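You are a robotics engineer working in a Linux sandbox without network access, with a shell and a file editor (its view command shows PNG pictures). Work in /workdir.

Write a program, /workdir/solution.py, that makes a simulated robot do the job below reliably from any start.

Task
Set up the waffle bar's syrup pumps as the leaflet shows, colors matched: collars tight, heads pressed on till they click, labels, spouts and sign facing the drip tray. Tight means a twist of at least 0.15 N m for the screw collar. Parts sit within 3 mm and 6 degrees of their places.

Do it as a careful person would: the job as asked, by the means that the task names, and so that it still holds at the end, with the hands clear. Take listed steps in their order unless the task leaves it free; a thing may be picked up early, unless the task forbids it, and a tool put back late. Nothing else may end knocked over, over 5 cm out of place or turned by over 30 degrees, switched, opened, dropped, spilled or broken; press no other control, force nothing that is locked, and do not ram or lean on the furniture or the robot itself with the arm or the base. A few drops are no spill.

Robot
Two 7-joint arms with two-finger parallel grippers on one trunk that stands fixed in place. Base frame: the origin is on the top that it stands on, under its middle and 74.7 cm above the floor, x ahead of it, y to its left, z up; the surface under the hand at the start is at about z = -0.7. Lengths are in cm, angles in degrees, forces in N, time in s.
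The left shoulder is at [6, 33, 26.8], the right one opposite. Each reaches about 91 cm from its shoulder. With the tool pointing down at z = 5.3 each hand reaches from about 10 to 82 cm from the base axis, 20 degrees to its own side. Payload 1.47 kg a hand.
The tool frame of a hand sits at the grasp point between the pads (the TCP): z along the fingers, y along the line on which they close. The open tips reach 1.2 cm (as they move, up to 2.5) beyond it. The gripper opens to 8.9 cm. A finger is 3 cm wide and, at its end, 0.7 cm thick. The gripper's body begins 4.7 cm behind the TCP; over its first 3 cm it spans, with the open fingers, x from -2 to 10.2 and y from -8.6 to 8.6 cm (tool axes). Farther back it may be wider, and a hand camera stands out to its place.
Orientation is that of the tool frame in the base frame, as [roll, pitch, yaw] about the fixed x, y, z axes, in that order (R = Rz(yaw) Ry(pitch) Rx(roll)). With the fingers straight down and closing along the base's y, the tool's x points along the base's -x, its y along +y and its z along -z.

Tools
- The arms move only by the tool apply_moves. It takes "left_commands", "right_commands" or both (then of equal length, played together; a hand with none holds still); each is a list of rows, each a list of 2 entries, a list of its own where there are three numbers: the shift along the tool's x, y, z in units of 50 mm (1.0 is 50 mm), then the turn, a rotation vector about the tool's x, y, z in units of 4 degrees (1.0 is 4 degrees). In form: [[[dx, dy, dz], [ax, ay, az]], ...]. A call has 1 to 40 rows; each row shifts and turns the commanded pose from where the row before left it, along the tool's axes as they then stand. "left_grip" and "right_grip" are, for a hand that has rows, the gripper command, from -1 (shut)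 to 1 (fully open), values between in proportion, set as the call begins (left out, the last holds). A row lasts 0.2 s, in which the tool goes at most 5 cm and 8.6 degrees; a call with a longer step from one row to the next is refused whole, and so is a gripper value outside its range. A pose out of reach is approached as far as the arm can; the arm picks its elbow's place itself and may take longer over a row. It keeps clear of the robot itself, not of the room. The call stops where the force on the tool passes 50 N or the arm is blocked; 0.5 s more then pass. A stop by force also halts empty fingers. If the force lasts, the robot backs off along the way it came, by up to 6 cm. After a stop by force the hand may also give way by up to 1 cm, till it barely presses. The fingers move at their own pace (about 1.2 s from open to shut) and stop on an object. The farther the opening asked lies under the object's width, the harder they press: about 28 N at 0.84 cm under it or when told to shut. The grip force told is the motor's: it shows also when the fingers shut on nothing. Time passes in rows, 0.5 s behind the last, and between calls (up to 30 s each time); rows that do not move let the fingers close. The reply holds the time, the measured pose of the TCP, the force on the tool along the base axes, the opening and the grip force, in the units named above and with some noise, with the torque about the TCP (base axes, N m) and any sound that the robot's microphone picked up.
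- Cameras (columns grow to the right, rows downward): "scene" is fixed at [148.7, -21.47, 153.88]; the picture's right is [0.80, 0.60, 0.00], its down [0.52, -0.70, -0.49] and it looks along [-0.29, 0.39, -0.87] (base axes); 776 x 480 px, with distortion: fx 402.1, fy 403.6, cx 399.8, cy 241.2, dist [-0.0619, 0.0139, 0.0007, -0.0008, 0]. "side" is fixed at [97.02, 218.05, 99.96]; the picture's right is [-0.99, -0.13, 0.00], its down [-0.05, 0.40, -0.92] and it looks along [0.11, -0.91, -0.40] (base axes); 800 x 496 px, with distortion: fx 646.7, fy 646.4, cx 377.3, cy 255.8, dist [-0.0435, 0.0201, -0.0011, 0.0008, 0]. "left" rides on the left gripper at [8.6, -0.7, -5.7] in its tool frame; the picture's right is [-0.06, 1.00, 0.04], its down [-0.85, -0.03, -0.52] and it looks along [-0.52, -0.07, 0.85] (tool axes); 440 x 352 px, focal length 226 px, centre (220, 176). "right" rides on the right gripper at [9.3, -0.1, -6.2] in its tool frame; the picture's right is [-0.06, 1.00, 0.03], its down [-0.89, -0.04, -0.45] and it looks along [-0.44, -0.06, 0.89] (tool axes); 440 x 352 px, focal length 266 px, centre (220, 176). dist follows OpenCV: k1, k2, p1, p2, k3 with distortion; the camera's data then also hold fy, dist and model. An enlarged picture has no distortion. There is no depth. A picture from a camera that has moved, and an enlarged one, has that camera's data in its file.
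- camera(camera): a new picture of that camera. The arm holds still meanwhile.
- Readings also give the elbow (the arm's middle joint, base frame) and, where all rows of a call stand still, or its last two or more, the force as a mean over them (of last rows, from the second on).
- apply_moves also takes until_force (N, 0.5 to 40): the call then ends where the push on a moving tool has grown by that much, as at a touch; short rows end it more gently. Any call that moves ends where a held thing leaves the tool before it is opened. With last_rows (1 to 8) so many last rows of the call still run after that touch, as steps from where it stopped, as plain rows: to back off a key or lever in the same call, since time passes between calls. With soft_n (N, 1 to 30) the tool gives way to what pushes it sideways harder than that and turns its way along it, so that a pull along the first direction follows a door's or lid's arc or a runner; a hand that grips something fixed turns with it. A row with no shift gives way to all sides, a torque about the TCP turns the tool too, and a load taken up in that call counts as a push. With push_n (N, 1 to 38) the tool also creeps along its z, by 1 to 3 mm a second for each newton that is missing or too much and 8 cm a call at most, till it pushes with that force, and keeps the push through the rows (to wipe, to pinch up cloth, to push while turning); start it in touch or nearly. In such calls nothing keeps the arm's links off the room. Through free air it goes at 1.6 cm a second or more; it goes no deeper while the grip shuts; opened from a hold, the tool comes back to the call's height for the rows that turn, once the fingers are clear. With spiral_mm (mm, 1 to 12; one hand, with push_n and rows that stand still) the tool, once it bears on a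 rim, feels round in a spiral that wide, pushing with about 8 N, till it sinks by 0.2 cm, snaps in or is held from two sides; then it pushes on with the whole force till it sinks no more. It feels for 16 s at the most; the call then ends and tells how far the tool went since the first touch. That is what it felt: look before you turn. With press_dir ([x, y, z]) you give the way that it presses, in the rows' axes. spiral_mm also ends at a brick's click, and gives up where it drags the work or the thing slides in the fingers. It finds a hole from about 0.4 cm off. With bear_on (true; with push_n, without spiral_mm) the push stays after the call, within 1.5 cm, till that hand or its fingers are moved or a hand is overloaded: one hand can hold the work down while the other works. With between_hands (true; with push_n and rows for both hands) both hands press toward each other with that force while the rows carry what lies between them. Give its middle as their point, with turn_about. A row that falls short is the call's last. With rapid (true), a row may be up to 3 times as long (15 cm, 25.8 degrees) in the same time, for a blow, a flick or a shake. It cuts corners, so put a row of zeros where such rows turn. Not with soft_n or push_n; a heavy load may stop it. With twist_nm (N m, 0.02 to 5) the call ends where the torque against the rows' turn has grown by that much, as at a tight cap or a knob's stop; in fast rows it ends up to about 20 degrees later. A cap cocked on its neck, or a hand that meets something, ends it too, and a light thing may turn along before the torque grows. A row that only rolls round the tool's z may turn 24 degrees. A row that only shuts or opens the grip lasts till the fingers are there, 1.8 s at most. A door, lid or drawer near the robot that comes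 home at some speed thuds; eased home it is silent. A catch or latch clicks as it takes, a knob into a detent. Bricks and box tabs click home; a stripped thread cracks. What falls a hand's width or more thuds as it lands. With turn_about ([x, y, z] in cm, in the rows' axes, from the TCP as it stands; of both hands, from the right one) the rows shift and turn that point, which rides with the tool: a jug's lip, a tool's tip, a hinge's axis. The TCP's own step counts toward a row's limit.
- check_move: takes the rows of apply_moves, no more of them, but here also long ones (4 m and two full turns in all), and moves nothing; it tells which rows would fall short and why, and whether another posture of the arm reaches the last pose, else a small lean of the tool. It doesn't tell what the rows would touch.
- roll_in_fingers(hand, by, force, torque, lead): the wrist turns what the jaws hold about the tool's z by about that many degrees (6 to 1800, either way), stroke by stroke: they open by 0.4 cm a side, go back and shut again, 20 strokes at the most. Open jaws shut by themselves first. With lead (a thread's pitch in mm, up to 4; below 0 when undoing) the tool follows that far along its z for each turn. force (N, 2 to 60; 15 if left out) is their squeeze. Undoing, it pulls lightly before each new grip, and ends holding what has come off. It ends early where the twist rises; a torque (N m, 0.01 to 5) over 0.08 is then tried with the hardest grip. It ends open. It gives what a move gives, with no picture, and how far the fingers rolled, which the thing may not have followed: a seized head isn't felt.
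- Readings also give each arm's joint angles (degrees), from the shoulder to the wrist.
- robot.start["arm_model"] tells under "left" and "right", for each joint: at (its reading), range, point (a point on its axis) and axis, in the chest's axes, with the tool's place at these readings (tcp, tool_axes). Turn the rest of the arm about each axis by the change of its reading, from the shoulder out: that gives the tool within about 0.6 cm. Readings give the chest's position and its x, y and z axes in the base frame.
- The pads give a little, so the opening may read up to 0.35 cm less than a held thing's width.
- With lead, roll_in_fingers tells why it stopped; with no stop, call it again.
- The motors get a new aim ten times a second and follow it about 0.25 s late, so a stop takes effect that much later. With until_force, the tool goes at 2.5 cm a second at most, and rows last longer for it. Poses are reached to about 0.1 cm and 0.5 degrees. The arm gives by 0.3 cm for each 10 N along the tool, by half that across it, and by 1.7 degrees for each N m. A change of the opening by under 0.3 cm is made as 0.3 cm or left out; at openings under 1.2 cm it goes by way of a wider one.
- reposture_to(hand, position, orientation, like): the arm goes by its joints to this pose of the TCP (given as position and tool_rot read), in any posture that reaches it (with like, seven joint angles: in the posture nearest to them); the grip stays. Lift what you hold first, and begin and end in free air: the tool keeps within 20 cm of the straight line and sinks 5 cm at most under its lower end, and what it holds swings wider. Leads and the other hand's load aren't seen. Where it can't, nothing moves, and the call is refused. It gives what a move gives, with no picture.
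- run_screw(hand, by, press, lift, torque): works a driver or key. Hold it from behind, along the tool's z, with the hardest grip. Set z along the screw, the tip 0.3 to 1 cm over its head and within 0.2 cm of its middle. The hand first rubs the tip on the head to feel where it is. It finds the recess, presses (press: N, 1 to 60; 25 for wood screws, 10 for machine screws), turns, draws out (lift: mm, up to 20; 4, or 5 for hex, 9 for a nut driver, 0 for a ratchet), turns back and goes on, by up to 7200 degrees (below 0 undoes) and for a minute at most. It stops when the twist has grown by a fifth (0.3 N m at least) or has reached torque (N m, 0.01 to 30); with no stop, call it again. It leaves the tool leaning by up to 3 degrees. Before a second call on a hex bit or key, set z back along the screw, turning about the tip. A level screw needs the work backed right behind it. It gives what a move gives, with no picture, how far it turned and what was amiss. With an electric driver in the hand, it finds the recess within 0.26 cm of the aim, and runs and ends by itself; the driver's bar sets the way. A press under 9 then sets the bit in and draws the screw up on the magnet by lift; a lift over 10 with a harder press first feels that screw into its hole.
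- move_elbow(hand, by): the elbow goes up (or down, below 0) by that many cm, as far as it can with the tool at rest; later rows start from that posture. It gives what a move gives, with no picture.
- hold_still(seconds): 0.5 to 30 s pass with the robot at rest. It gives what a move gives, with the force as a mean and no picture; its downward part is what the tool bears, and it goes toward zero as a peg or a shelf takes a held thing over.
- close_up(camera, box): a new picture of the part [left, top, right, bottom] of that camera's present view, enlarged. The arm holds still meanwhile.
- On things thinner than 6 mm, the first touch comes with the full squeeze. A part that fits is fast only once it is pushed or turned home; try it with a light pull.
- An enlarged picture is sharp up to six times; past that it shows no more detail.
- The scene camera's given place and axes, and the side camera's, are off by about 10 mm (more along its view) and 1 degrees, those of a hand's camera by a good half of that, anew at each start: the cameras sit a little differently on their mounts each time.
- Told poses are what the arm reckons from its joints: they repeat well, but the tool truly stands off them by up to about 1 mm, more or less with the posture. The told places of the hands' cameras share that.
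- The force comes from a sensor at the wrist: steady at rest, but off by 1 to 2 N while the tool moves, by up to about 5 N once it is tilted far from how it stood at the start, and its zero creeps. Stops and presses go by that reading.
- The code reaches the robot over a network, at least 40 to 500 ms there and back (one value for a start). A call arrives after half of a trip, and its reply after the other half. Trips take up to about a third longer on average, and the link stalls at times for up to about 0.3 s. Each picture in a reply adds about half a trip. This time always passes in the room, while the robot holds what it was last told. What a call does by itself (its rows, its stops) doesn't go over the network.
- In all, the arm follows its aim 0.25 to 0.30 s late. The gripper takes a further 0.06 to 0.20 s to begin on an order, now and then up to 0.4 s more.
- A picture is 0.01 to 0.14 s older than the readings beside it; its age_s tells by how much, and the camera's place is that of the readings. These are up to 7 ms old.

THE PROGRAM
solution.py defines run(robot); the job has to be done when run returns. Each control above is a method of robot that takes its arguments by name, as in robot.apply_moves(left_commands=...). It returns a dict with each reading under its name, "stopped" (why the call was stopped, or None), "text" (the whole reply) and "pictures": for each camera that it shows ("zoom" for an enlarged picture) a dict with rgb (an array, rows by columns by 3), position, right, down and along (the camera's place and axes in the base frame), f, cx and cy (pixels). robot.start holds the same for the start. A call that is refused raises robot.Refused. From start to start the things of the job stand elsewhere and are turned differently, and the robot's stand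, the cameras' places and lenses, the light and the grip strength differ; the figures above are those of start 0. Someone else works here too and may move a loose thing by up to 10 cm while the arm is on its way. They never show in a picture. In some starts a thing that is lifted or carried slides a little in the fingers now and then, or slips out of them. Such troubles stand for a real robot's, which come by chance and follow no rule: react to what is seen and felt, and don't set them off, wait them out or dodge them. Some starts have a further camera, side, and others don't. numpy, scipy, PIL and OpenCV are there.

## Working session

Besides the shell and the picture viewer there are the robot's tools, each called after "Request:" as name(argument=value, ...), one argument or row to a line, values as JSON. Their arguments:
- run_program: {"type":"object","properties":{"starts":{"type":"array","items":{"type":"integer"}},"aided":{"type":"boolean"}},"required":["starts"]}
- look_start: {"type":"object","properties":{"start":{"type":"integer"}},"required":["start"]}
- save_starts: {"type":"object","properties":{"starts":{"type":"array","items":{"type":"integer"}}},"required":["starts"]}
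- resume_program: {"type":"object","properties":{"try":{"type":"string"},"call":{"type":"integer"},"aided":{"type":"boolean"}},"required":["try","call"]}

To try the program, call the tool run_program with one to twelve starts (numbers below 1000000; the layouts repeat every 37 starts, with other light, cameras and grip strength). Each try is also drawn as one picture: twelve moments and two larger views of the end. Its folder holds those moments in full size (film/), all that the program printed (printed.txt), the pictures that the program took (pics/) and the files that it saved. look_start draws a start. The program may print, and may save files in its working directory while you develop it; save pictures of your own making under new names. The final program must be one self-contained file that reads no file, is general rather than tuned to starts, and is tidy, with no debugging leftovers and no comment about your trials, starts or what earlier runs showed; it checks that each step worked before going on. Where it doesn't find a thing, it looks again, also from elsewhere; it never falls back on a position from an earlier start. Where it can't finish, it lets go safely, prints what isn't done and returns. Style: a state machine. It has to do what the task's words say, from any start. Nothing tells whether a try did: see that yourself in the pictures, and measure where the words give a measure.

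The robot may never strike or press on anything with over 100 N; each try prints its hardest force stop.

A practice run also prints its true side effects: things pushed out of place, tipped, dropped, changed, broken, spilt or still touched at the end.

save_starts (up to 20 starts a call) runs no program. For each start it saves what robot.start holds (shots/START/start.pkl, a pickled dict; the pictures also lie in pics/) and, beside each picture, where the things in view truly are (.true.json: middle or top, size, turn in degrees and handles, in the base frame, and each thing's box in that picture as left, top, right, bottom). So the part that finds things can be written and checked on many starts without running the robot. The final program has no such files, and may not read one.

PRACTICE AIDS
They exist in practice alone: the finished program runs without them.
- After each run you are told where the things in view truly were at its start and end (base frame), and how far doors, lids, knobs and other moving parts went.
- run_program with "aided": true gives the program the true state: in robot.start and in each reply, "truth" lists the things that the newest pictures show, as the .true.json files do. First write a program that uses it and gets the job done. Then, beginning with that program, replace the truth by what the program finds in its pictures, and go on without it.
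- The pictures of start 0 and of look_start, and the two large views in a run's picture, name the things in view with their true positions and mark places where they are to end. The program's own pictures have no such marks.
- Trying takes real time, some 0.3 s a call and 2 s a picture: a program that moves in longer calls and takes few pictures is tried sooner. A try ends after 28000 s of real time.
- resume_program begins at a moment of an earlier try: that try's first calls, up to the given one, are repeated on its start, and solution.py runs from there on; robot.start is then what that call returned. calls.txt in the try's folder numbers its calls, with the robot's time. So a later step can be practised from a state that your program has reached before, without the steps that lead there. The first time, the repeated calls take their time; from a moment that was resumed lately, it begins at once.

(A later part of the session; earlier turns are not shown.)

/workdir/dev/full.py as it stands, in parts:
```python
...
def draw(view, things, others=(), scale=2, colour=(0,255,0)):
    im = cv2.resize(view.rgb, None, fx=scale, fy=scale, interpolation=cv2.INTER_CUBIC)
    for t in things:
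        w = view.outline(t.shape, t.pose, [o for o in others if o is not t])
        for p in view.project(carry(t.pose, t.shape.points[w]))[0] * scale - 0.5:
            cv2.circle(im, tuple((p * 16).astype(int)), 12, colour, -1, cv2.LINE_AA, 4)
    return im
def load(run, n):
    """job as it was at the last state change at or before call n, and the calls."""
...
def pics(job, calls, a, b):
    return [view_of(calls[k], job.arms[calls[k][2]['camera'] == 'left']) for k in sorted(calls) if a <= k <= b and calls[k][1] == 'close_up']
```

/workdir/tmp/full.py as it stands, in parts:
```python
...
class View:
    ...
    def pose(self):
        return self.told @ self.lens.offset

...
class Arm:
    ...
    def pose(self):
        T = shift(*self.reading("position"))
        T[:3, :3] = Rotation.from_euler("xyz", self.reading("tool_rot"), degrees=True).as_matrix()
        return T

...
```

Request:
run_program(
  starts=[444,455,456,457,458,459],
  aided=true,
)

```text
start 444: the program ran to its end; ended at 557 s after 245 calls; force stops 0; side effects: none; picture: runs/036_start444/film.png
truly, at the start (base frame, cm): maple syrup crock middle [33.7, -31.8, 3.8], turned -36.0 degrees; blueberry syrup crock middle [58.6, -36.5, 3.8], turned -59.0 degrees; strawberry syrup crock middle [52.7, -19.5, 4.6], turned 95.0 degrees; pump barrel middle [32.1, 38.9, 0.9], turned 45.0 degrees; pump barrel middle [34.2, 32.3, 1.1], turned 25.0 degrees; pump barrel middle [44.7, 40.8, 1.1], turned 18.0 degrees; long drip tray middle [63.6, -17.1, 1.0], turned 95.0 degrees; drip grate middle [61.2, 11.8, 0.8], turned 95.0 degrees; waffle bar sign middle [43.8, -27.2, 5.5], turned -85.0 degrees; screw collar middle [68.3, 14.1, 0.9], turned 134.0 degrees; screw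 collar middle [42.4, 33.3, 0.9], turned 91.0 degrees; screw collar middle [49.1, 47.8, 0.9], turned 50.0 degrees; orange pump head middle [56.1, 39.6, 1.3], turned -94.0 degrees; blue pump head middle [42.7, 47.4, 1.3], turned 109.0 degrees; red pump head middle [64.6, 41.5, 1.3], turned 103.0 degrees; syrup caddy middle [45.3, 8.3, 2.0], turned 95.0 degrees
truly, at the end (base frame, cm): maple syrup crock middle [33.7, -31.8, 3.8], turned -36.0 degrees; blueberry syrup crock middle [58.6, -36.5, 3.8], turned -59.0 degrees; strawberry syrup crock middle [52.7, -19.5, 4.6], turned 95.0 degrees; pump barrel middle [32.1, 38.9, 0.9], turned 45.0 degrees; pump barrel middle [34.2, 32.3, 1.1], turned 25.0 degrees; pump barrel middle [44.7, 40.8, 1.1], turned 18.0 degrees; long drip tray middle [49.7, 5.0, 1.7], turned 95.0 degrees; drip grate middle [59.3, 21.7, 0.8], turned 95.0 degrees; waffle bar sign middle [43.8, -27.2, 5.5], turned -85.0 degrees; screw collar middle [68.3, 14.1, 0.9], turned 134.0 degrees; screw collar middle [42.4, 33.3, 0.9], turned 91.0 degrees; screw collar middle [49.1, 47.8, 0.9], turned 50.0 degrees; orange pump head middle [56.1, 39.6, 1.3], turned -94.0 degrees; blue pump head middle [42.7, 47.4, 1.3], turned 109.0 degrees; red pump head middle [64.6, 41.5, 1.3], turned 103.0 degrees
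tray: the caddy is not where it was
grate: the caddy is not where it was
grate: the caddy is not where it was
grate: the caddy is not where it was
grate: the caddy is not where it was
grate: the caddy is not where it was
grate: the caddy is not where it was
Not done: grate, orange pump's crock, blue pump's crock, red pump's crock, orange pump's barrel, blue pump's barrel, red pump's barrel, orange pump's collar, blue pump's collar, red pump's collar, orange pump's head, blue pump's head, red pump's head, sign.
mem 253 calls 245 pics 74 real 909s cpu 113s

start 455: the program ran to its end; ended at 1632 s after 721 calls; force stops 1, the hardest at 50 N; side effects: none; picture: runs/036_start455/film.png
truly, at the start (base frame, cm): maple syrup crock middle [37.8, -22.0, 4.7], turned -175.0 degrees; blueberry syrup crock middle [49.9, -33.0, 4.7], turned 91.0 degrees; strawberry syrup crock middle [40.0, -41.3, 4.2], turned -11.0 degrees; pump barrel middle [32.5, 45.7, 0.4], turned 111.0 degrees; pump barrel middle [51.5, 46.2, 1.0], turned -20.0 degrees; pump barrel middle [50.9, 37.0, 1.2], turned -35.0 degrees; long drip tray middle [60.8, -22.4, 1.1], turned 91.0 degrees; drip grate middle [60.4, 6.6, 0.9], turned 91.0 degrees; waffle bar sign middle [40.4, -31.2, 5.6], turned -89.0 degrees; screw collar middle [43.5, 24.9, 1.0], turned 144.0 degrees; screw collar middle [60.8, 41.7, 1.0], turned -67.0 degrees; screw collar middle [59.7, 48.0, 0.2], turned 142.0 degrees; orange pump head middle [35.0, 34.6, 1.4], turned 36.0 degrees; blue pump head middle [38.1, 43.3, 1.4], turned 173.0 degrees; red pump head middle [65.8, 25.6, 1.4], turned 89.0 degrees; syrup bar leaflet middle [17.4, -1.3, 12.6], turned 89.0 degrees
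truly, at the end (base frame, cm): maple syrup crock middle [40.6, -8.2, 5.9], turned 92.0 degrees; blueberry syrup crock middle [40.5, 0.3, 5.9], turned 91.0 degrees; strawberry syrup crock middle [40.3, 8.8, 5.9], turned 92.0 degrees; pump barrel middle [40.3, 8.9, 8.9], turned 30.0 degrees; pump barrel middle [40.5, 0.3, 8.9], turned -19.0 degrees; pump barrel middle [40.6, -8.3, 8.9], turned 119.0 degrees; long drip tray middle [48.5, 0.5, 1.8], turned -89.0 degrees; drip grate middle [48.6, 0.5, 2.8], turned 91.0 degrees; waffle bar sign middle [40.3, 17.1, 7.0], turned 91.0 degrees; screw collar middle [40.5, 0.3, 10.3], turned -18.0 degrees; screw collar middle [40.6, -8.2, 10.3], turned -136.0 degrees; screw collar middle [40.3, 8.8, 10.3], turned -94.0 degrees; orange pump head middle [42.6, -8.2, 13.8], turned 91.0 degrees; blue pump head middle [42.5, 0.4, 13.8], turned 91.0 degrees; red pump head middle [42.3, 8.9, 13.8], turned 90.0 degrees
grate: the part is not where it was
blue pump's crock: the caddy is not where it was
orange pump's barrel: the caddy is not where it was
blue pump's collar: the part does not sit right
red pump's head: the caddy is not where it was
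red pump's head: the caddy is not where it was
The syrup pumps are set up.
mem 253 calls 721 pics 229 real 2642s cpu 253s

start 456: the program ran to its end; ended at 1730 s after 743 calls; force stops 0; side effects: none; picture: runs/036_start456/film.png
truly, at the start (base frame, cm): maple syrup crock middle [36.5, -34.3, 4.4], turned 41.0 degrees; blueberry syrup crock middle [40.8, -49.2, 4.1], turned -174.0 degrees; strawberry syrup crock middle [52.8, -32.8, 4.5], turned 89.0 degrees; pump barrel middle [35.9, 18.5, 0.5], turned 143.0 degrees; pump barrel middle [57.3, 30.8, 1.1], turned 76.0 degrees; pump barrel middle [60.4, 38.4, 0.3], turned -33.0 degrees; long drip tray middle [63.9, -31.4, 0.9], turned 89.0 degrees; drip grate middle [64.2, -2.4, 0.7], turned 89.0 degrees; waffle bar sign middle [43.3, -39.7, 5.4], turned -91.0 degrees; screw collar middle [70.3, 7.5, 0.8], turned -157.0 degrees; screw collar middle [52.3, 22.4, 0.8], turned 5.0 degrees; screw collar middle [52.2, 34.8, 0.8], turned -26.0 degrees; orange pump head middle [43.4, 37.6, 0.5], turned 7.0 degrees; blue pump head middle [69.7, 24.2, 1.3], turned -141.0 degrees; red pump head middle [60.5, 18.1, 1.3], turned -133.0 degrees; syrup caddy middle [48.0, -4.5, 1.9], turned 89.0 degrees
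truly, at the end (base frame, cm): maple syrup crock middle [44.1, -16.8, 5.7], turned 89.0 degrees; blueberry syrup crock middle [44.1, -8.3, 5.7], turned 89.0 degrees; strawberry syrup crock middle [44.3, 0.2, 5.7], turned 89.0 degrees; pump barrel middle [44.2, -8.3, 8.7], turned 160.0 degrees; pump barrel middle [44.1, -16.8, 8.7], turned -56.0 degrees; pump barrel middle [44.3, 0.3, 8.7], turned 36.0 degrees; long drip tray middle [52.2, -8.3, 1.6], turned 89.0 degrees; drip grate middle [52.2, -8.4, 2.6], turned -91.0 degrees; waffle bar sign middle [44.1, 8.5, 6.8], turned 89.0 degrees; screw collar middle [44.1, -8.3, 10.1], turned -72.0 degrees; screw collar middle [44.3, 0.2, 10.1], turned 34.0 degrees; screw collar middle [44.1, -16.8, 10.1], turned -73.0 degrees; orange pump head middle [46.1, -16.8, 13.6], turned 89.0 degrees; blue pump head middle [46.2, -8.3, 13.6], turned 90.0 degrees; red pump head middle [46.3, 0.2, 13.7], turned 89.0 degrees
grate: the caddy is not where it was
grate: there is no way to get at the part
red pump's crock: the caddy is not where it was
blue pump's collar: the caddy is not where it was
orange pump's head: the caddy is not where it was
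The syrup pumps are set up.
mem 249 calls 743 pics 229 real 2750s cpu 237s

start 457: the program ran to its end; ended at 681 s after 251 calls; force stops 0; side effects: none; picture: runs/036_start457/film.png
truly, at the start (base frame, cm): maple syrup crock middle [32.3, -30.4, 3.9], turned -45.0 degrees; blueberry syrup crock middle [50.7, -38.6, 4.3], turned 88.0 degrees; strawberry syrup crock middle [51.1, -29.6, 4.3], turned 88.0 degrees; pump barrel middle [50.1, 18.8, 0.9], turned -141.0 degrees; pump barrel middle [47.8, 39.5, 0.6], turned 174.0 degrees; pump barrel middle [38.9, 19.7, 0.9], turned 142.0 degrees; long drip tray middle [62.1, -28.5, 0.7], turned 88.0 degrees; drip grate middle [63.3, 0.5, 0.5], turned 88.0 degrees; waffle bar sign middle [41.3, -36.2, 5.2], turned -92.0 degrees; screw collar middle [39.3, 28.3, 0.6], turned 179.0 degrees; screw collar middle [59.3, 29.5, 0.6], turned 162.0 degrees; screw collar middle [64.3, 33.3, 0.6], turned 62.0 degrees; orange pump head middle [61.3, 39.4, 0.3], turned 78.0 degrees; blue pump head middle [40.9, 42.6, 0.3], turned -123.0 degrees; red pump head middle [60.8, 18.5, 1.1], turned -58.0 degrees; syrup caddy middle [47.1, -1.2, 1.7], turned 88.0 degrees
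truly, at the end (base frame, cm): maple syrup crock middle [32.3, -30.5, 3.9], turned -45.0 degrees; blueberry syrup crock middle [50.7, -38.6, 4.3], turned 88.0 degrees; strawberry syrup crock middle [51.1, -29.6, 4.3], turned 88.0 degrees; pump barrel middle [50.1, 18.8, 0.9], turned -141.0 degrees; pump barrel middle [47.8, 39.5, 0.6], turned 174.0 degrees; pump barrel middle [38.9, 19.7, 0.9], turned 142.0 degrees; long drip tray middle [50.4, -8.5, 1.8], turned 88.0 degrees; drip grate middle [63.3, 0.5, 0.5], turned 88.0 degrees; waffle bar sign middle [41.3, -36.2, 5.2], turned -92.0 degrees; screw collar middle [39.3, 28.3, 0.6], turned 179.0 degrees; screw collar middle [59.3, 29.5, 0.6], turned 162.0 degrees; screw collar middle [64.3, 33.3, 0.6], turned 62.0 degrees; orange pump head middle [61.3, 39.4, 0.3], turned 78.0 degrees; blue pump head middle [40.9, 42.6, 0.3], turned -123.0 degrees; red pump head middle [60.8, 18.5, 1.1], turned -58.0 degrees
tray: the part does not sit right
tray: the part does not sit right
tray: there is no way to get at the part
tray: there is no way to get at the part
tray: there is no way to get at the part
tray: there is no way to get at the part
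Not done: tray, grate, orange pump's crock, blue pump's crock, red pump's crock, orange pump's barrel, blue pump's barrel, red pump's barrel, orange pump's collar, blue pump's collar, red pump's collar, orange pump's head, blue pump's head, red pump's head, sign.
mem 251 calls 251 pics 90 real 1217s cpu 236s

start 458: the program ran to its end; ended at 1492 s after 726 calls; force stops 1, the hardest at 50 N; side effects: none; picture: runs/036_start458/film.png
truly, at the start (base frame, cm): maple syrup crock middle [39.2, -17.3, 5.2], turned -102.0 degrees; blueberry syrup crock middle [39.3, -38.0, 4.8], turned 29.0 degrees; strawberry syrup crock middle [34.1, -25.1, 4.9], turned 175.0 degrees; pump barrel middle [55.2, 27.2, 1.8], turned -107.0 degrees; pump barrel middle [55.0, 43.0, 1.8], turned -80.0 degrees; pump barrel middle [52.1, 53.3, 1.0], turned 21.0 degrees; long drip tray middle [66.2, -22.0, 1.6], turned -98.0 degrees; drip grate middle [64.0, 8.2, 1.4], turned 86.0 degrees; waffle bar sign middle [41.1, -27.9, 6.1], turned -94.0 degrees; screw collar middle [70.4, 38.0, 1.5], turned -50.0 degrees; screw collar middle [43.0, 46.0, 1.5], turned -34.0 degrees; screw collar middle [52.7, 34.4, 1.5], turned 23.0 degrees; orange pump head middle [40.6, 38.7, 2.0], turned -38.0 degrees; blue pump head middle [64.4, 44.7, 2.0], turned 31.0 degrees; red pump head middle [39.6, 32.1, 1.2], turned 71.0 degrees; syrup bar leaflet middle [21.1, 5.0, 13.2], turned 83.0 degrees
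truly, at the end (base frame, cm): maple syrup crock middle [42.6, -5.1, 6.4], turned 85.0 degrees; blueberry syrup crock middle [43.4, 3.4, 6.4], turned 86.0 degrees; strawberry syrup crock middle [44.0, 12.0, 6.4], turned 86.0 degrees; pump barrel middle [43.4, 3.5, 9.4], turned -56.0 degrees; pump barrel middle [42.7, -5.1, 9.4], turned -59.0 degrees; pump barrel middle [44.0, 12.0, 9.4], turned -56.0 degrees; long drip tray middle [51.3, 3.0, 2.3], turned -94.0 degrees; drip grate middle [51.4, 3.1, 3.3], turned 86.0 degrees; waffle bar sign middle [44.6, 20.2, 7.5], turned 86.0 degrees; screw collar middle [43.4, 3.4, 10.8], turned 142.0 degrees; screw collar middle [42.6, -5.1, 10.8], turned 141.0 degrees; screw collar middle [44.0, 12.0, 10.8], turned 98.0 degrees; orange pump head middle [44.7, -5.2, 14.3], turned 86.0 degrees; blue pump head middle [45.4, 3.3, 14.3], turned 85.0 degrees; red pump head middle [46.0, 11.8, 14.3], turned 85.0 degrees
tray: the caddy is not where it was
grate: the caddy is not where it was
blue pump's crock: the caddy is not where it was
blue pump's barrel: the caddy is not where it was
orange pump's collar: the caddy is not where it was
orange pump's head: the caddy is not where it was
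The syrup pumps are set up.
mem 252 calls 726 pics 226 real 2539s cpu 221s

start 459: the program ran to its end; ended at 1495 s after 719 calls; force stops 0; side effects: none; picture: runs/036_start459/film.png
truly, at the start (base frame, cm): maple syrup crock middle [41.7, -25.0, 5.0], turned 93.0 degrees; blueberry syrup crock middle [55.9, -47.1, 4.2], turned -71.0 degrees; strawberry syrup crock middle [33.6, -38.2, 4.7], turned -146.0 degrees; pump barrel middle [68.6, 26.3, 1.6], turned 38.0 degrees; pump barrel middle [64.6, 36.6, 1.6], turned -135.0 degrees; pump barrel middle [52.7, 33.3, 1.6], turned -133.0 degrees; long drip tray middle [62.2, -28.5, 1.4], turned 90.0 degrees; drip grate middle [62.2, 0.5, 1.2], turned 90.0 degrees; waffle bar sign middle [41.7, -37.0, 5.9], turned -91.0 degrees; screw collar middle [50.8, 18.5, 1.3], turned -107.0 degrees; screw collar middle [55.6, 43.9, 0.5], turned 137.0 degrees; screw collar middle [41.0, 37.6, 1.3], turned -101.0 degrees; orange pump head middle [68.6, -5.5, 1.8], turned 0.0 degrees; blue pump head middle [49.1, 41.7, 1.0], turned 14.0 degrees; red pump head middle [45.9, 24.5, 1.8], turned 168.0 degrees; syrup bar leaflet middle [19.1, 1.1, 13.0], turned 98.0 degrees
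truly, at the end (base frame, cm): maple syrup crock middle [42.3, -14.0, 6.2], turned 90.0 degrees; blueberry syrup crock middle [42.3, -5.6, 6.2], turned 90.0 degrees; strawberry syrup crock middle [42.3, 2.9, 6.2], turned 90.0 degrees; pump barrel middle [42.3, -14.0, 9.2], turned -68.0 degrees; pump barrel middle [42.3, 2.9, 9.2], turned 144.0 degrees; pump barrel middle [42.2, -5.6, 9.2], turned -37.0 degrees; long drip tray middle [50.2, -5.4, 2.1], turned 90.0 degrees; drip grate middle [50.3, -5.4, 3.1], turned 90.0 degrees; waffle bar sign middle [42.3, 11.2, 7.3], turned 90.0 degrees; screw collar middle [42.3, -5.6, 10.6], turned -71.0 degrees; screw collar middle [42.3, 2.9, 10.6], turned 65.0 degrees; screw collar middle [42.3, -14.0, 10.6], turned 155.0 degrees; orange pump head middle [44.3, -14.0, 14.1], turned 90.0 degrees; blue pump head middle [44.2, -5.6, 14.1], turned 90.0 degrees; red pump head middle [44.3, 2.9, 14.1], turned 90.0 degrees
grate: the caddy is not where it was
blue pump's barrel: the caddy is not where it was
orange pump's collar: the caddy is not where it was
red pump's collar: the caddy is not where it was
red pump's head: the caddy is not where it was
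red pump's head: the caddy is not where it was
The syrup pumps are set up.
mem 253 calls 719 pics 219 real 2576s cpu 214s
```

```bash
cd /workdir; grep -E "DEV SHIFT|   caddy|TROUBLE|search caddy" runs/036_start444/trace.txt | cut -c1-160 | head -16; echo; sed -n '/DEV SHIFT/,$p' runs/036_start457/trace.txt | grep -v " \.[rlp]" | cut -c1-190 | head -64
```

```text
  34  search caddy  [1.11, 0.62, 0.46, 0.4] [41.7   4.24  0.32] z[-0. -0.  1.] yaw94.7 ERR[-0.07 -0.01  0.22] tilt 0.0/0 yaw 95.0 2.8s
  63    caddy 1 share 0.76 [-0.04  0.01] 0.1 stray 0.05  
  68 DEV SHIFT check 1.5 [0. 0. 2.]
  76    caddy 2 share 0.42 [ 0.05 -0.68] 2.2 stray 1.25 ERR[-1.18 -0.13 -0.01] tilt 0.0/0 yaw 95.0 
  76 TROUBLE the caddy is not where it was
  82  search caddy  [1.39, 0.89, 0.8, 0.54] [41.72  4.23  0.05] z[-0. -0.  1.] yaw94.7 ERR[-0.05 -0.02 -0.05] tilt 0.0/0 yaw 95.0 1.3s
  82    caddy 3 share 0.73 [ 1.18 -0.59] 2.1 stray 2.03 ERR[-0.06 -0.02 -0.01] tilt 0.0/0 yaw 95.0 244 fits 10s
 111 DEV SHIFT carry_over 4.0 [0.  0.  2.8]
 115    caddy 1 share 0.31 [0.04 1.16] 0.6 stray 1.25  
 115 TROUBLE the caddy is not where it was
 122  search caddy  [0.14, 0.06, 0.04, 0.03] [38.78 18.72 -1.23] z[0. 0. 1.] yaw-85.8  0.8s
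 122    caddy 3 share 0.26 [-3.01 14.03] 179.1 stray 47.14  244 fits 8s
 125    caddy 1 share 0.26 [0.2  0.54] 0.2 stray 0.62  
 125 TROUBLE the caddy is not where it was
 153    caddy 1 share 0.19 [-0.07 -0.53] 0.3 stray 0.58  
 153 TROUBLE the caddy is not where it was

  68 DEV SHIFT check 2.5 [0.  0.  0.9]
  68 == check [tray] right 329s
  76    caddy 2 share 0.47 [ 0.49 -0.37] 1.1 stray 1.00 ERR[-0.19 -2.77  0.03] tilt 0.0/0 yaw 88.0 
  76  search tray  [0.75] [50.83 -5.35  0.37] z[0.   0.01 1.  ] yaw-91.1 ERR[-0.17 -0.34 -0.13] tilt 0.6/0 yaw 88.0 0.1s
  76  refine tray [50.93 -4.94  0.6 ] z[ 0. -0.  1.] yaw-92.0 ERR[-0.07  0.06  0.1 ] tilt 0.0/0 yaw 88.0
  76  misfit [2.95 0.07 0.   0.35]
  76 TROUBLE the part does not sit right
  76 == recover [tray] right 343s
  76 == choose [tray] right 343s
  76 == locate [tray] right 343s
  82  search tray  [1.24, 0.81, 0.57, 0.53] [51.   -4.98  0.53] z[-0.04  0.    1.  ] yaw-92.0 ERR[-0.03  0.02  0.03] tilt 2.4/0 yaw 88.0 1.3s
  82  refine tray [50.96 -4.98  0.51] z[-0.  0.  1.] yaw-92.0 ERR[-0.04  0.02  0.01] tilt 0.0/0 yaw 88.0
  82  misfit [2.91 0.02 0.   0.4 ]
  82 == plan [tray] right 356s
  82  plan_pick right 2.6 [53.52 -5.07  3.79] z[ 0. -0. -1.] yaw88.0 2.49 0.5s
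  82 == pick [tray] right 356s
  86    fit pick 1 share 0.61 [-0.05 -0.12  0.  ] 0.7
  86    fit pick 3 share 0.67 [ 0. -0. -0.] 0.6
  86  refine tray [50.95 -4.98  0.53] z[0. 0. 1.] yaw-91.9 ERR[-0.05  0.02  0.03] tilt 0.0/0 yaw 88.0
  91    fit __init__ 1 share 0.77 [ 0.02 -0.    0.03] 0.5
  92 == carry_over [tray] right 383s
  96    caddy 1 share 0.61 [ 0.04 -0.05] 0.1 stray 0.11  
  97  hold  0.78 0.83 vs grasp [ 0.01  0.   -0.08] [0. 0. 0.] ERR[0.01 0.   0.01] tilt 0.0/0 yaw 88.0
  98 == insert [tray] right 402s
  99    !r apply 16 {'until_force': 4} [53.4, -8.04, 4.34] [180.0, 0.3, 87.5] F [0.2, 0.1, -0.9] w 0.29 {'stopped': 'TOUCH'}
  99  above 0.62
 100    !r apply 4 {'push_n': 10, 'spiral_mm': 4, 'press_dir': [0.01, -0.0, 1.0]} [53.04, -8.67, 3.95] [-179.8, -0.4, 86.2] F [-5.4, 2.8, 6.2] w 0.36 {'the right tool went since the first to
 100  above 0.24
 102 == check [tray] right 457s
 110    caddy 2 share 0.44 [-0.32 -0.17] 0.7 stray 0.60 ERR[-0.06 -3.    0.03] tilt 0.0/0 yaw 88.0 
 110  search tray  [1.14] [50.43 -8.57  0.91] z[-0.    0.03  1.  ] yaw-92.4 ERR[ 0.02 -0.04  0.01] tilt 1.8/2 yaw 88.0 0.1s
 110  refine tray [50.44 -8.56  0.9 ] z[-0.01  0.03  1.  ] yaw-92.4 ERR[ 0.03 -0.03 -0.  ] tilt 2.0/2 yaw 88.0
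 110  misfit [0.57 0.79 2.01 0.71]
 110 TROUBLE the part does not sit right
 110 == recover [tray] right 471s
 110 == find_caddy [tray] right 471s
 116  search caddy  [0.82, 0.33, 0.31, 0.12] [42.67 -4.76 -0.21] z[-0. -0.  1.] yaw-91.5  1.3s
 116    caddy 3 share 0.54 [ 0.31 11.48] 179.8 stray 44.19  244 fits 10s
 116 == choose [tray] right 499s
 116 == locate [tray] right 499s
 123  search tray  [0.41, 0.07, 0.06, 0.06] [ 34.44 -16.94  -3.26] z[ 0.19 -0.17  0.97] yaw-87.9 ERR[-15.79  -8.59  -4.18] tilt 14.6/2 yaw 88.0 3.7s
 129  search tray  [0.77, 0.47, 0.27, 0.24] [ 33.95 -18.7   -2.1 ] z[-0.07 -0.    1.  ] yaw87.8 ERR[-16.51 -10.2   -3.  ] tilt 4.0/2 yaw 88.0 6.1s
 129  refine tray [ 33.79 -19.79  -1.95] z[-0. -0.  1.] yaw87.8 ERR[-16.61 -11.29  -2.85] tilt 0.0/2 yaw 88.0
 129  misfit [23.77  2.48  0.    0.74]
 129 == plan [tray] left 562s
 129  plan_pick left inf None None 0.0s
 129  plan_pick right inf None None 0.0s
 129  plan_pick left inf None None 0.0s
 129  plan_pick right inf None None 0.0s
 129  plan_pick left inf None None 0.0s
 129  plan_pick right inf None None 0.0s
 129  plan_pick left inf None None 0.0s
 129  plan_pick right inf None None 0.0s
 129  plan_pick left inf None None 0.0s
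 129  plan_pick right inf None None 0.0s
 129  plan_pick left inf None None 0.0s
 129  plan_pick right inf None None 0.0s
 129 == nudge [tray] left 565s
 129  plan_pick left 2.7 [ 34.95 -14.89   2.09] z[-0.  0. -1.] yaw-0.0 1.4 2.6s
 134 == choose [tray] left 602s
 134 == locate [tray] left 602s
 142  search tray  [0.63, 0.53, 0.27, 0.27] [ 33.69 -18.99  -2.51] z[-0.01  0.    1.  ] yaw87.8 ERR[-16.72 -10.49  -3.41] tilt 0.8/2 yaw 88.0 6.0s
 142  refine tray [ 33.85 -18.53  -2.49] z[-0.07  0.05  1.  ] yaw88.5 ERR[-16.61  -9.99  -3.39] tilt 4.7/2 yaw 88.0
 142  misfit [22.47  3.74  4.65  0.  ]
```

```bash
cd /workdir && cat dev/v.py | head -20; cat > tmp/v2.py <<'EOF'
from dev.full import *
ims=[]
for r,a,b in (('036_start444',116,122),('036_start457',111,116)):
    job,calls,st=load(r,a)
    for v in pics(job,calls,a,b): ims.append(draw(v,[job.caddy],job.things,1)); print(v.pose[:3,3].round(1), v.pose[:3,2].round(2))
cv2.imwrite('tmp/m.png',np.vstack([np.hstack(ims[:3]),np.hstack(ims[3:])])[...,::-1])
EOF
PYTHONPATH=. python tmp/v2.py; grep -n -A42 "^def plan_looks" src/p7_plan.py
```

```text
"""python -m dev.v RUN a b [n] [scale] [raw]: pictures of calls a..b with the things as known at call n (default b)."""
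from dev.full import *
run, a, b = sys.argv[1], int(sys.argv[2]), int(sys.argv[3])
n = int(sys.argv[4]) if len(sys.argv) > 4 else b
sc = float(sys.argv[5]) if len(sys.argv) > 5 else 1
job, calls, st = load(run, n); V = pics(job, calls, a, b)
T = [] if len(sys.argv) > 6 else job.things
montage([draw(v, T, T) for v in V], min(len(V), int(4 / sc)), 'tmp/m.png', [v.n for v in V], sc / 2)
221:def plan_looks(arm, points, distance, obstacles, screens, earlier, front):
222-    """Tool poses from which the camera sees points past the screens, from another side than in the earlier views."""
223-    target = (points.min(0) + points.max(0)) / 2
224-    eyes = [eye_at(target, bearing, height, distance + more)
225-            for bearing in range(0, 360, 20) for height in (42, 54, 66, 80) for more in (0, 3, 9)]
226-    tools = [arm.facing(eye) for eye in eyes]
227-    places = np.array(eyes)[:, :3, 3] - target
228-    costs = 0.5 * strain(arm, tools, obstacles) + np.linalg.norm(places, axis=1) / 7
229-    costs += 1.5 * ramp(angle(places, Z), 45, 10)
230-    costs += [gap(arm.aim, tool)[1] / 150 for tool in tools]
231-    costs += sum(5 * ramp(angle(places, view.pose[:3, 3] - target), 65, 0) for view in earlier)
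232-    if front is not None:
233-        costs += angle(places, front) / 12
234-    best = [(np.inf, None)] * 4
235-    for i in np.argsort(costs):
236-        if costs[i] < best[-1][0] and arm.height(obstacles, tools[i]) > CRUISE and arm.room(obstacles, tools[i]) > 1.9:
237-            hidden = 1 - in_sight(points, eyes[i][:3, 3], screens, 0.0).mean()
238-            best = sorted(best + [(costs[i] + 6 * hidden, tools[i])], key=lambda way: way[0])[:-1]
239-    return [tool for _, tool in best if tool is not None]Traceback (most recent call last):
  File "/workdir/tmp/v2.py", line 1, in <module>
    from dev.full import *
  File "/workdir/dev/full.py", line 6, in <module>
    exec(compile(_src, '/workdir/tmp/full.py', 'exec'))
    ~~~~^^^^^^^^^^^^^^^^^^^^^^^^^^^^^^^^^^^^^^^^^^^^^^^
  File "/workdir/tmp/full.py", line 10, in <module>
    import cv2
ModuleNotFoundError: No module named 'cv2'
```

View /workdir/tmp/m.png

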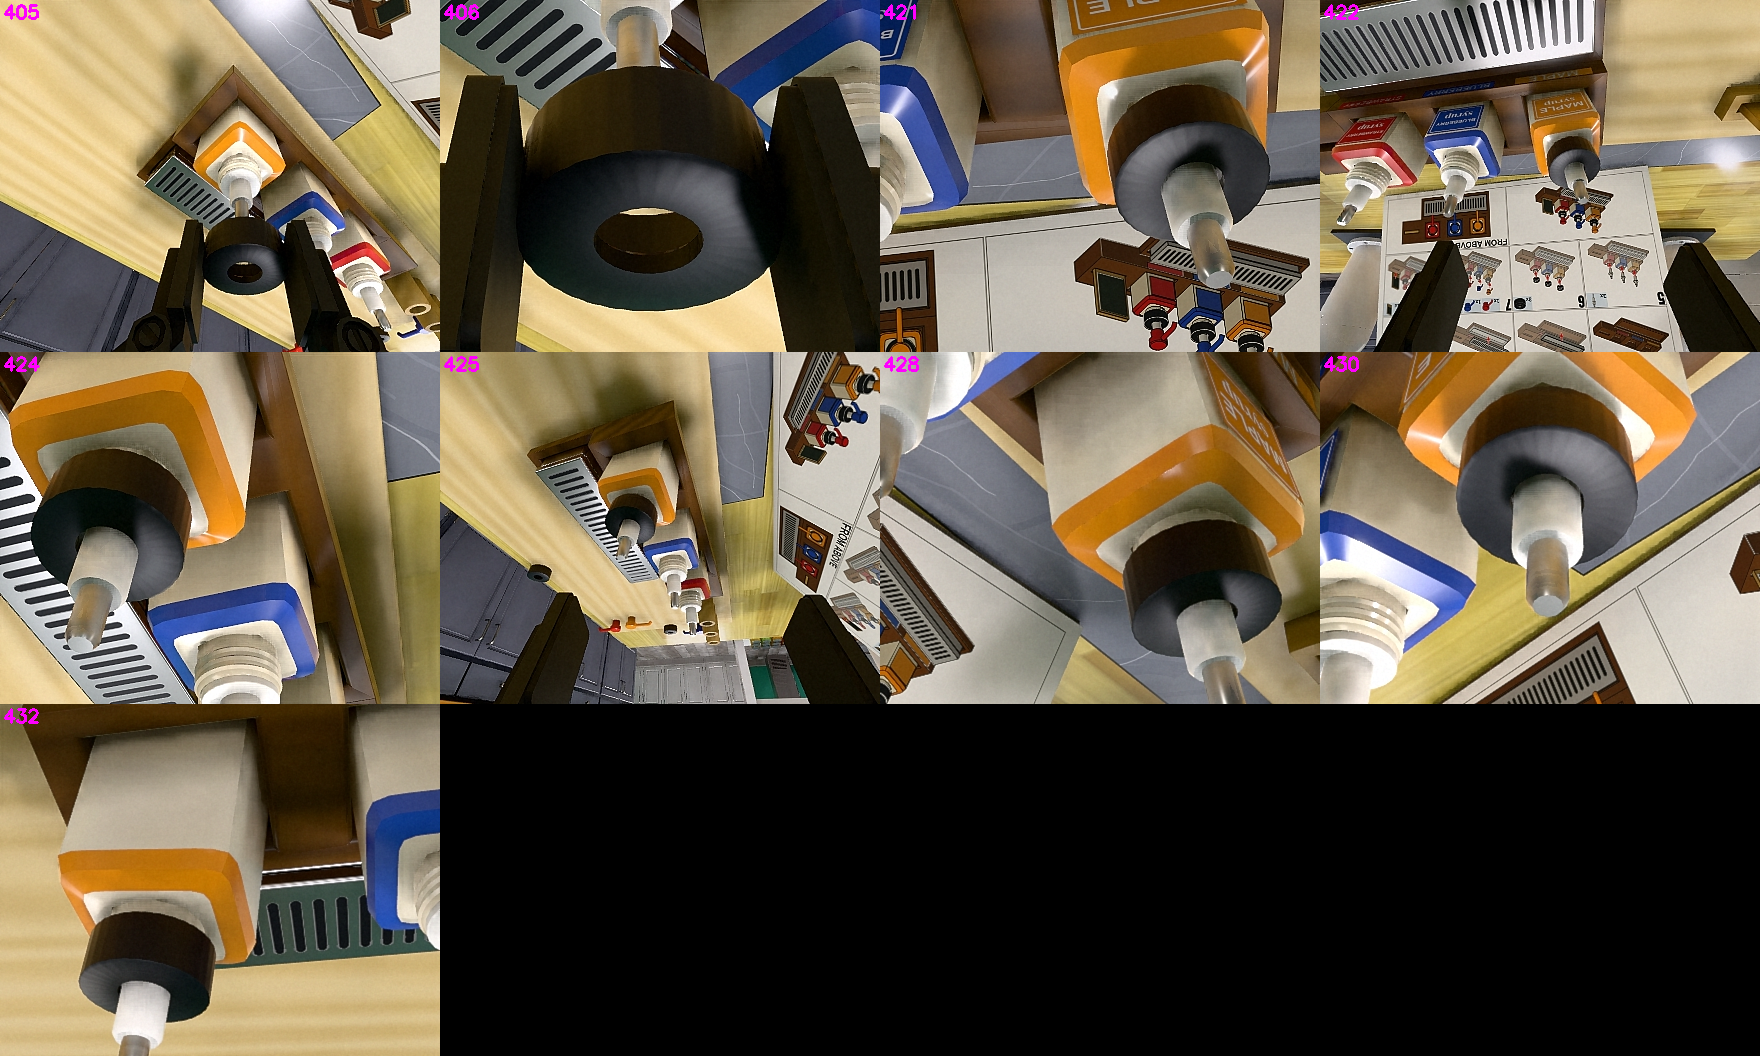

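```bash
cd /workdir && cp tmp/v2.py dev/v2.py && python -m dev.v2
```

```text
[38.8 -9.1 23. ] [ 0.3   0.51 -0.8 ]
[35.3 23.1 21.4] [ 0.37 -0.65 -0.67]
[66.8 12.1 21.4] [-0.7  -0.25 -0.67]
[ 36.1 -21.6  19.9] [ 0.37  0.65 -0.66]
[31.1  9.2 20. ] [ 0.57 -0.48 -0.67]
[62.4  8.8 19.9] [-0.57 -0.48 -0.66]
```

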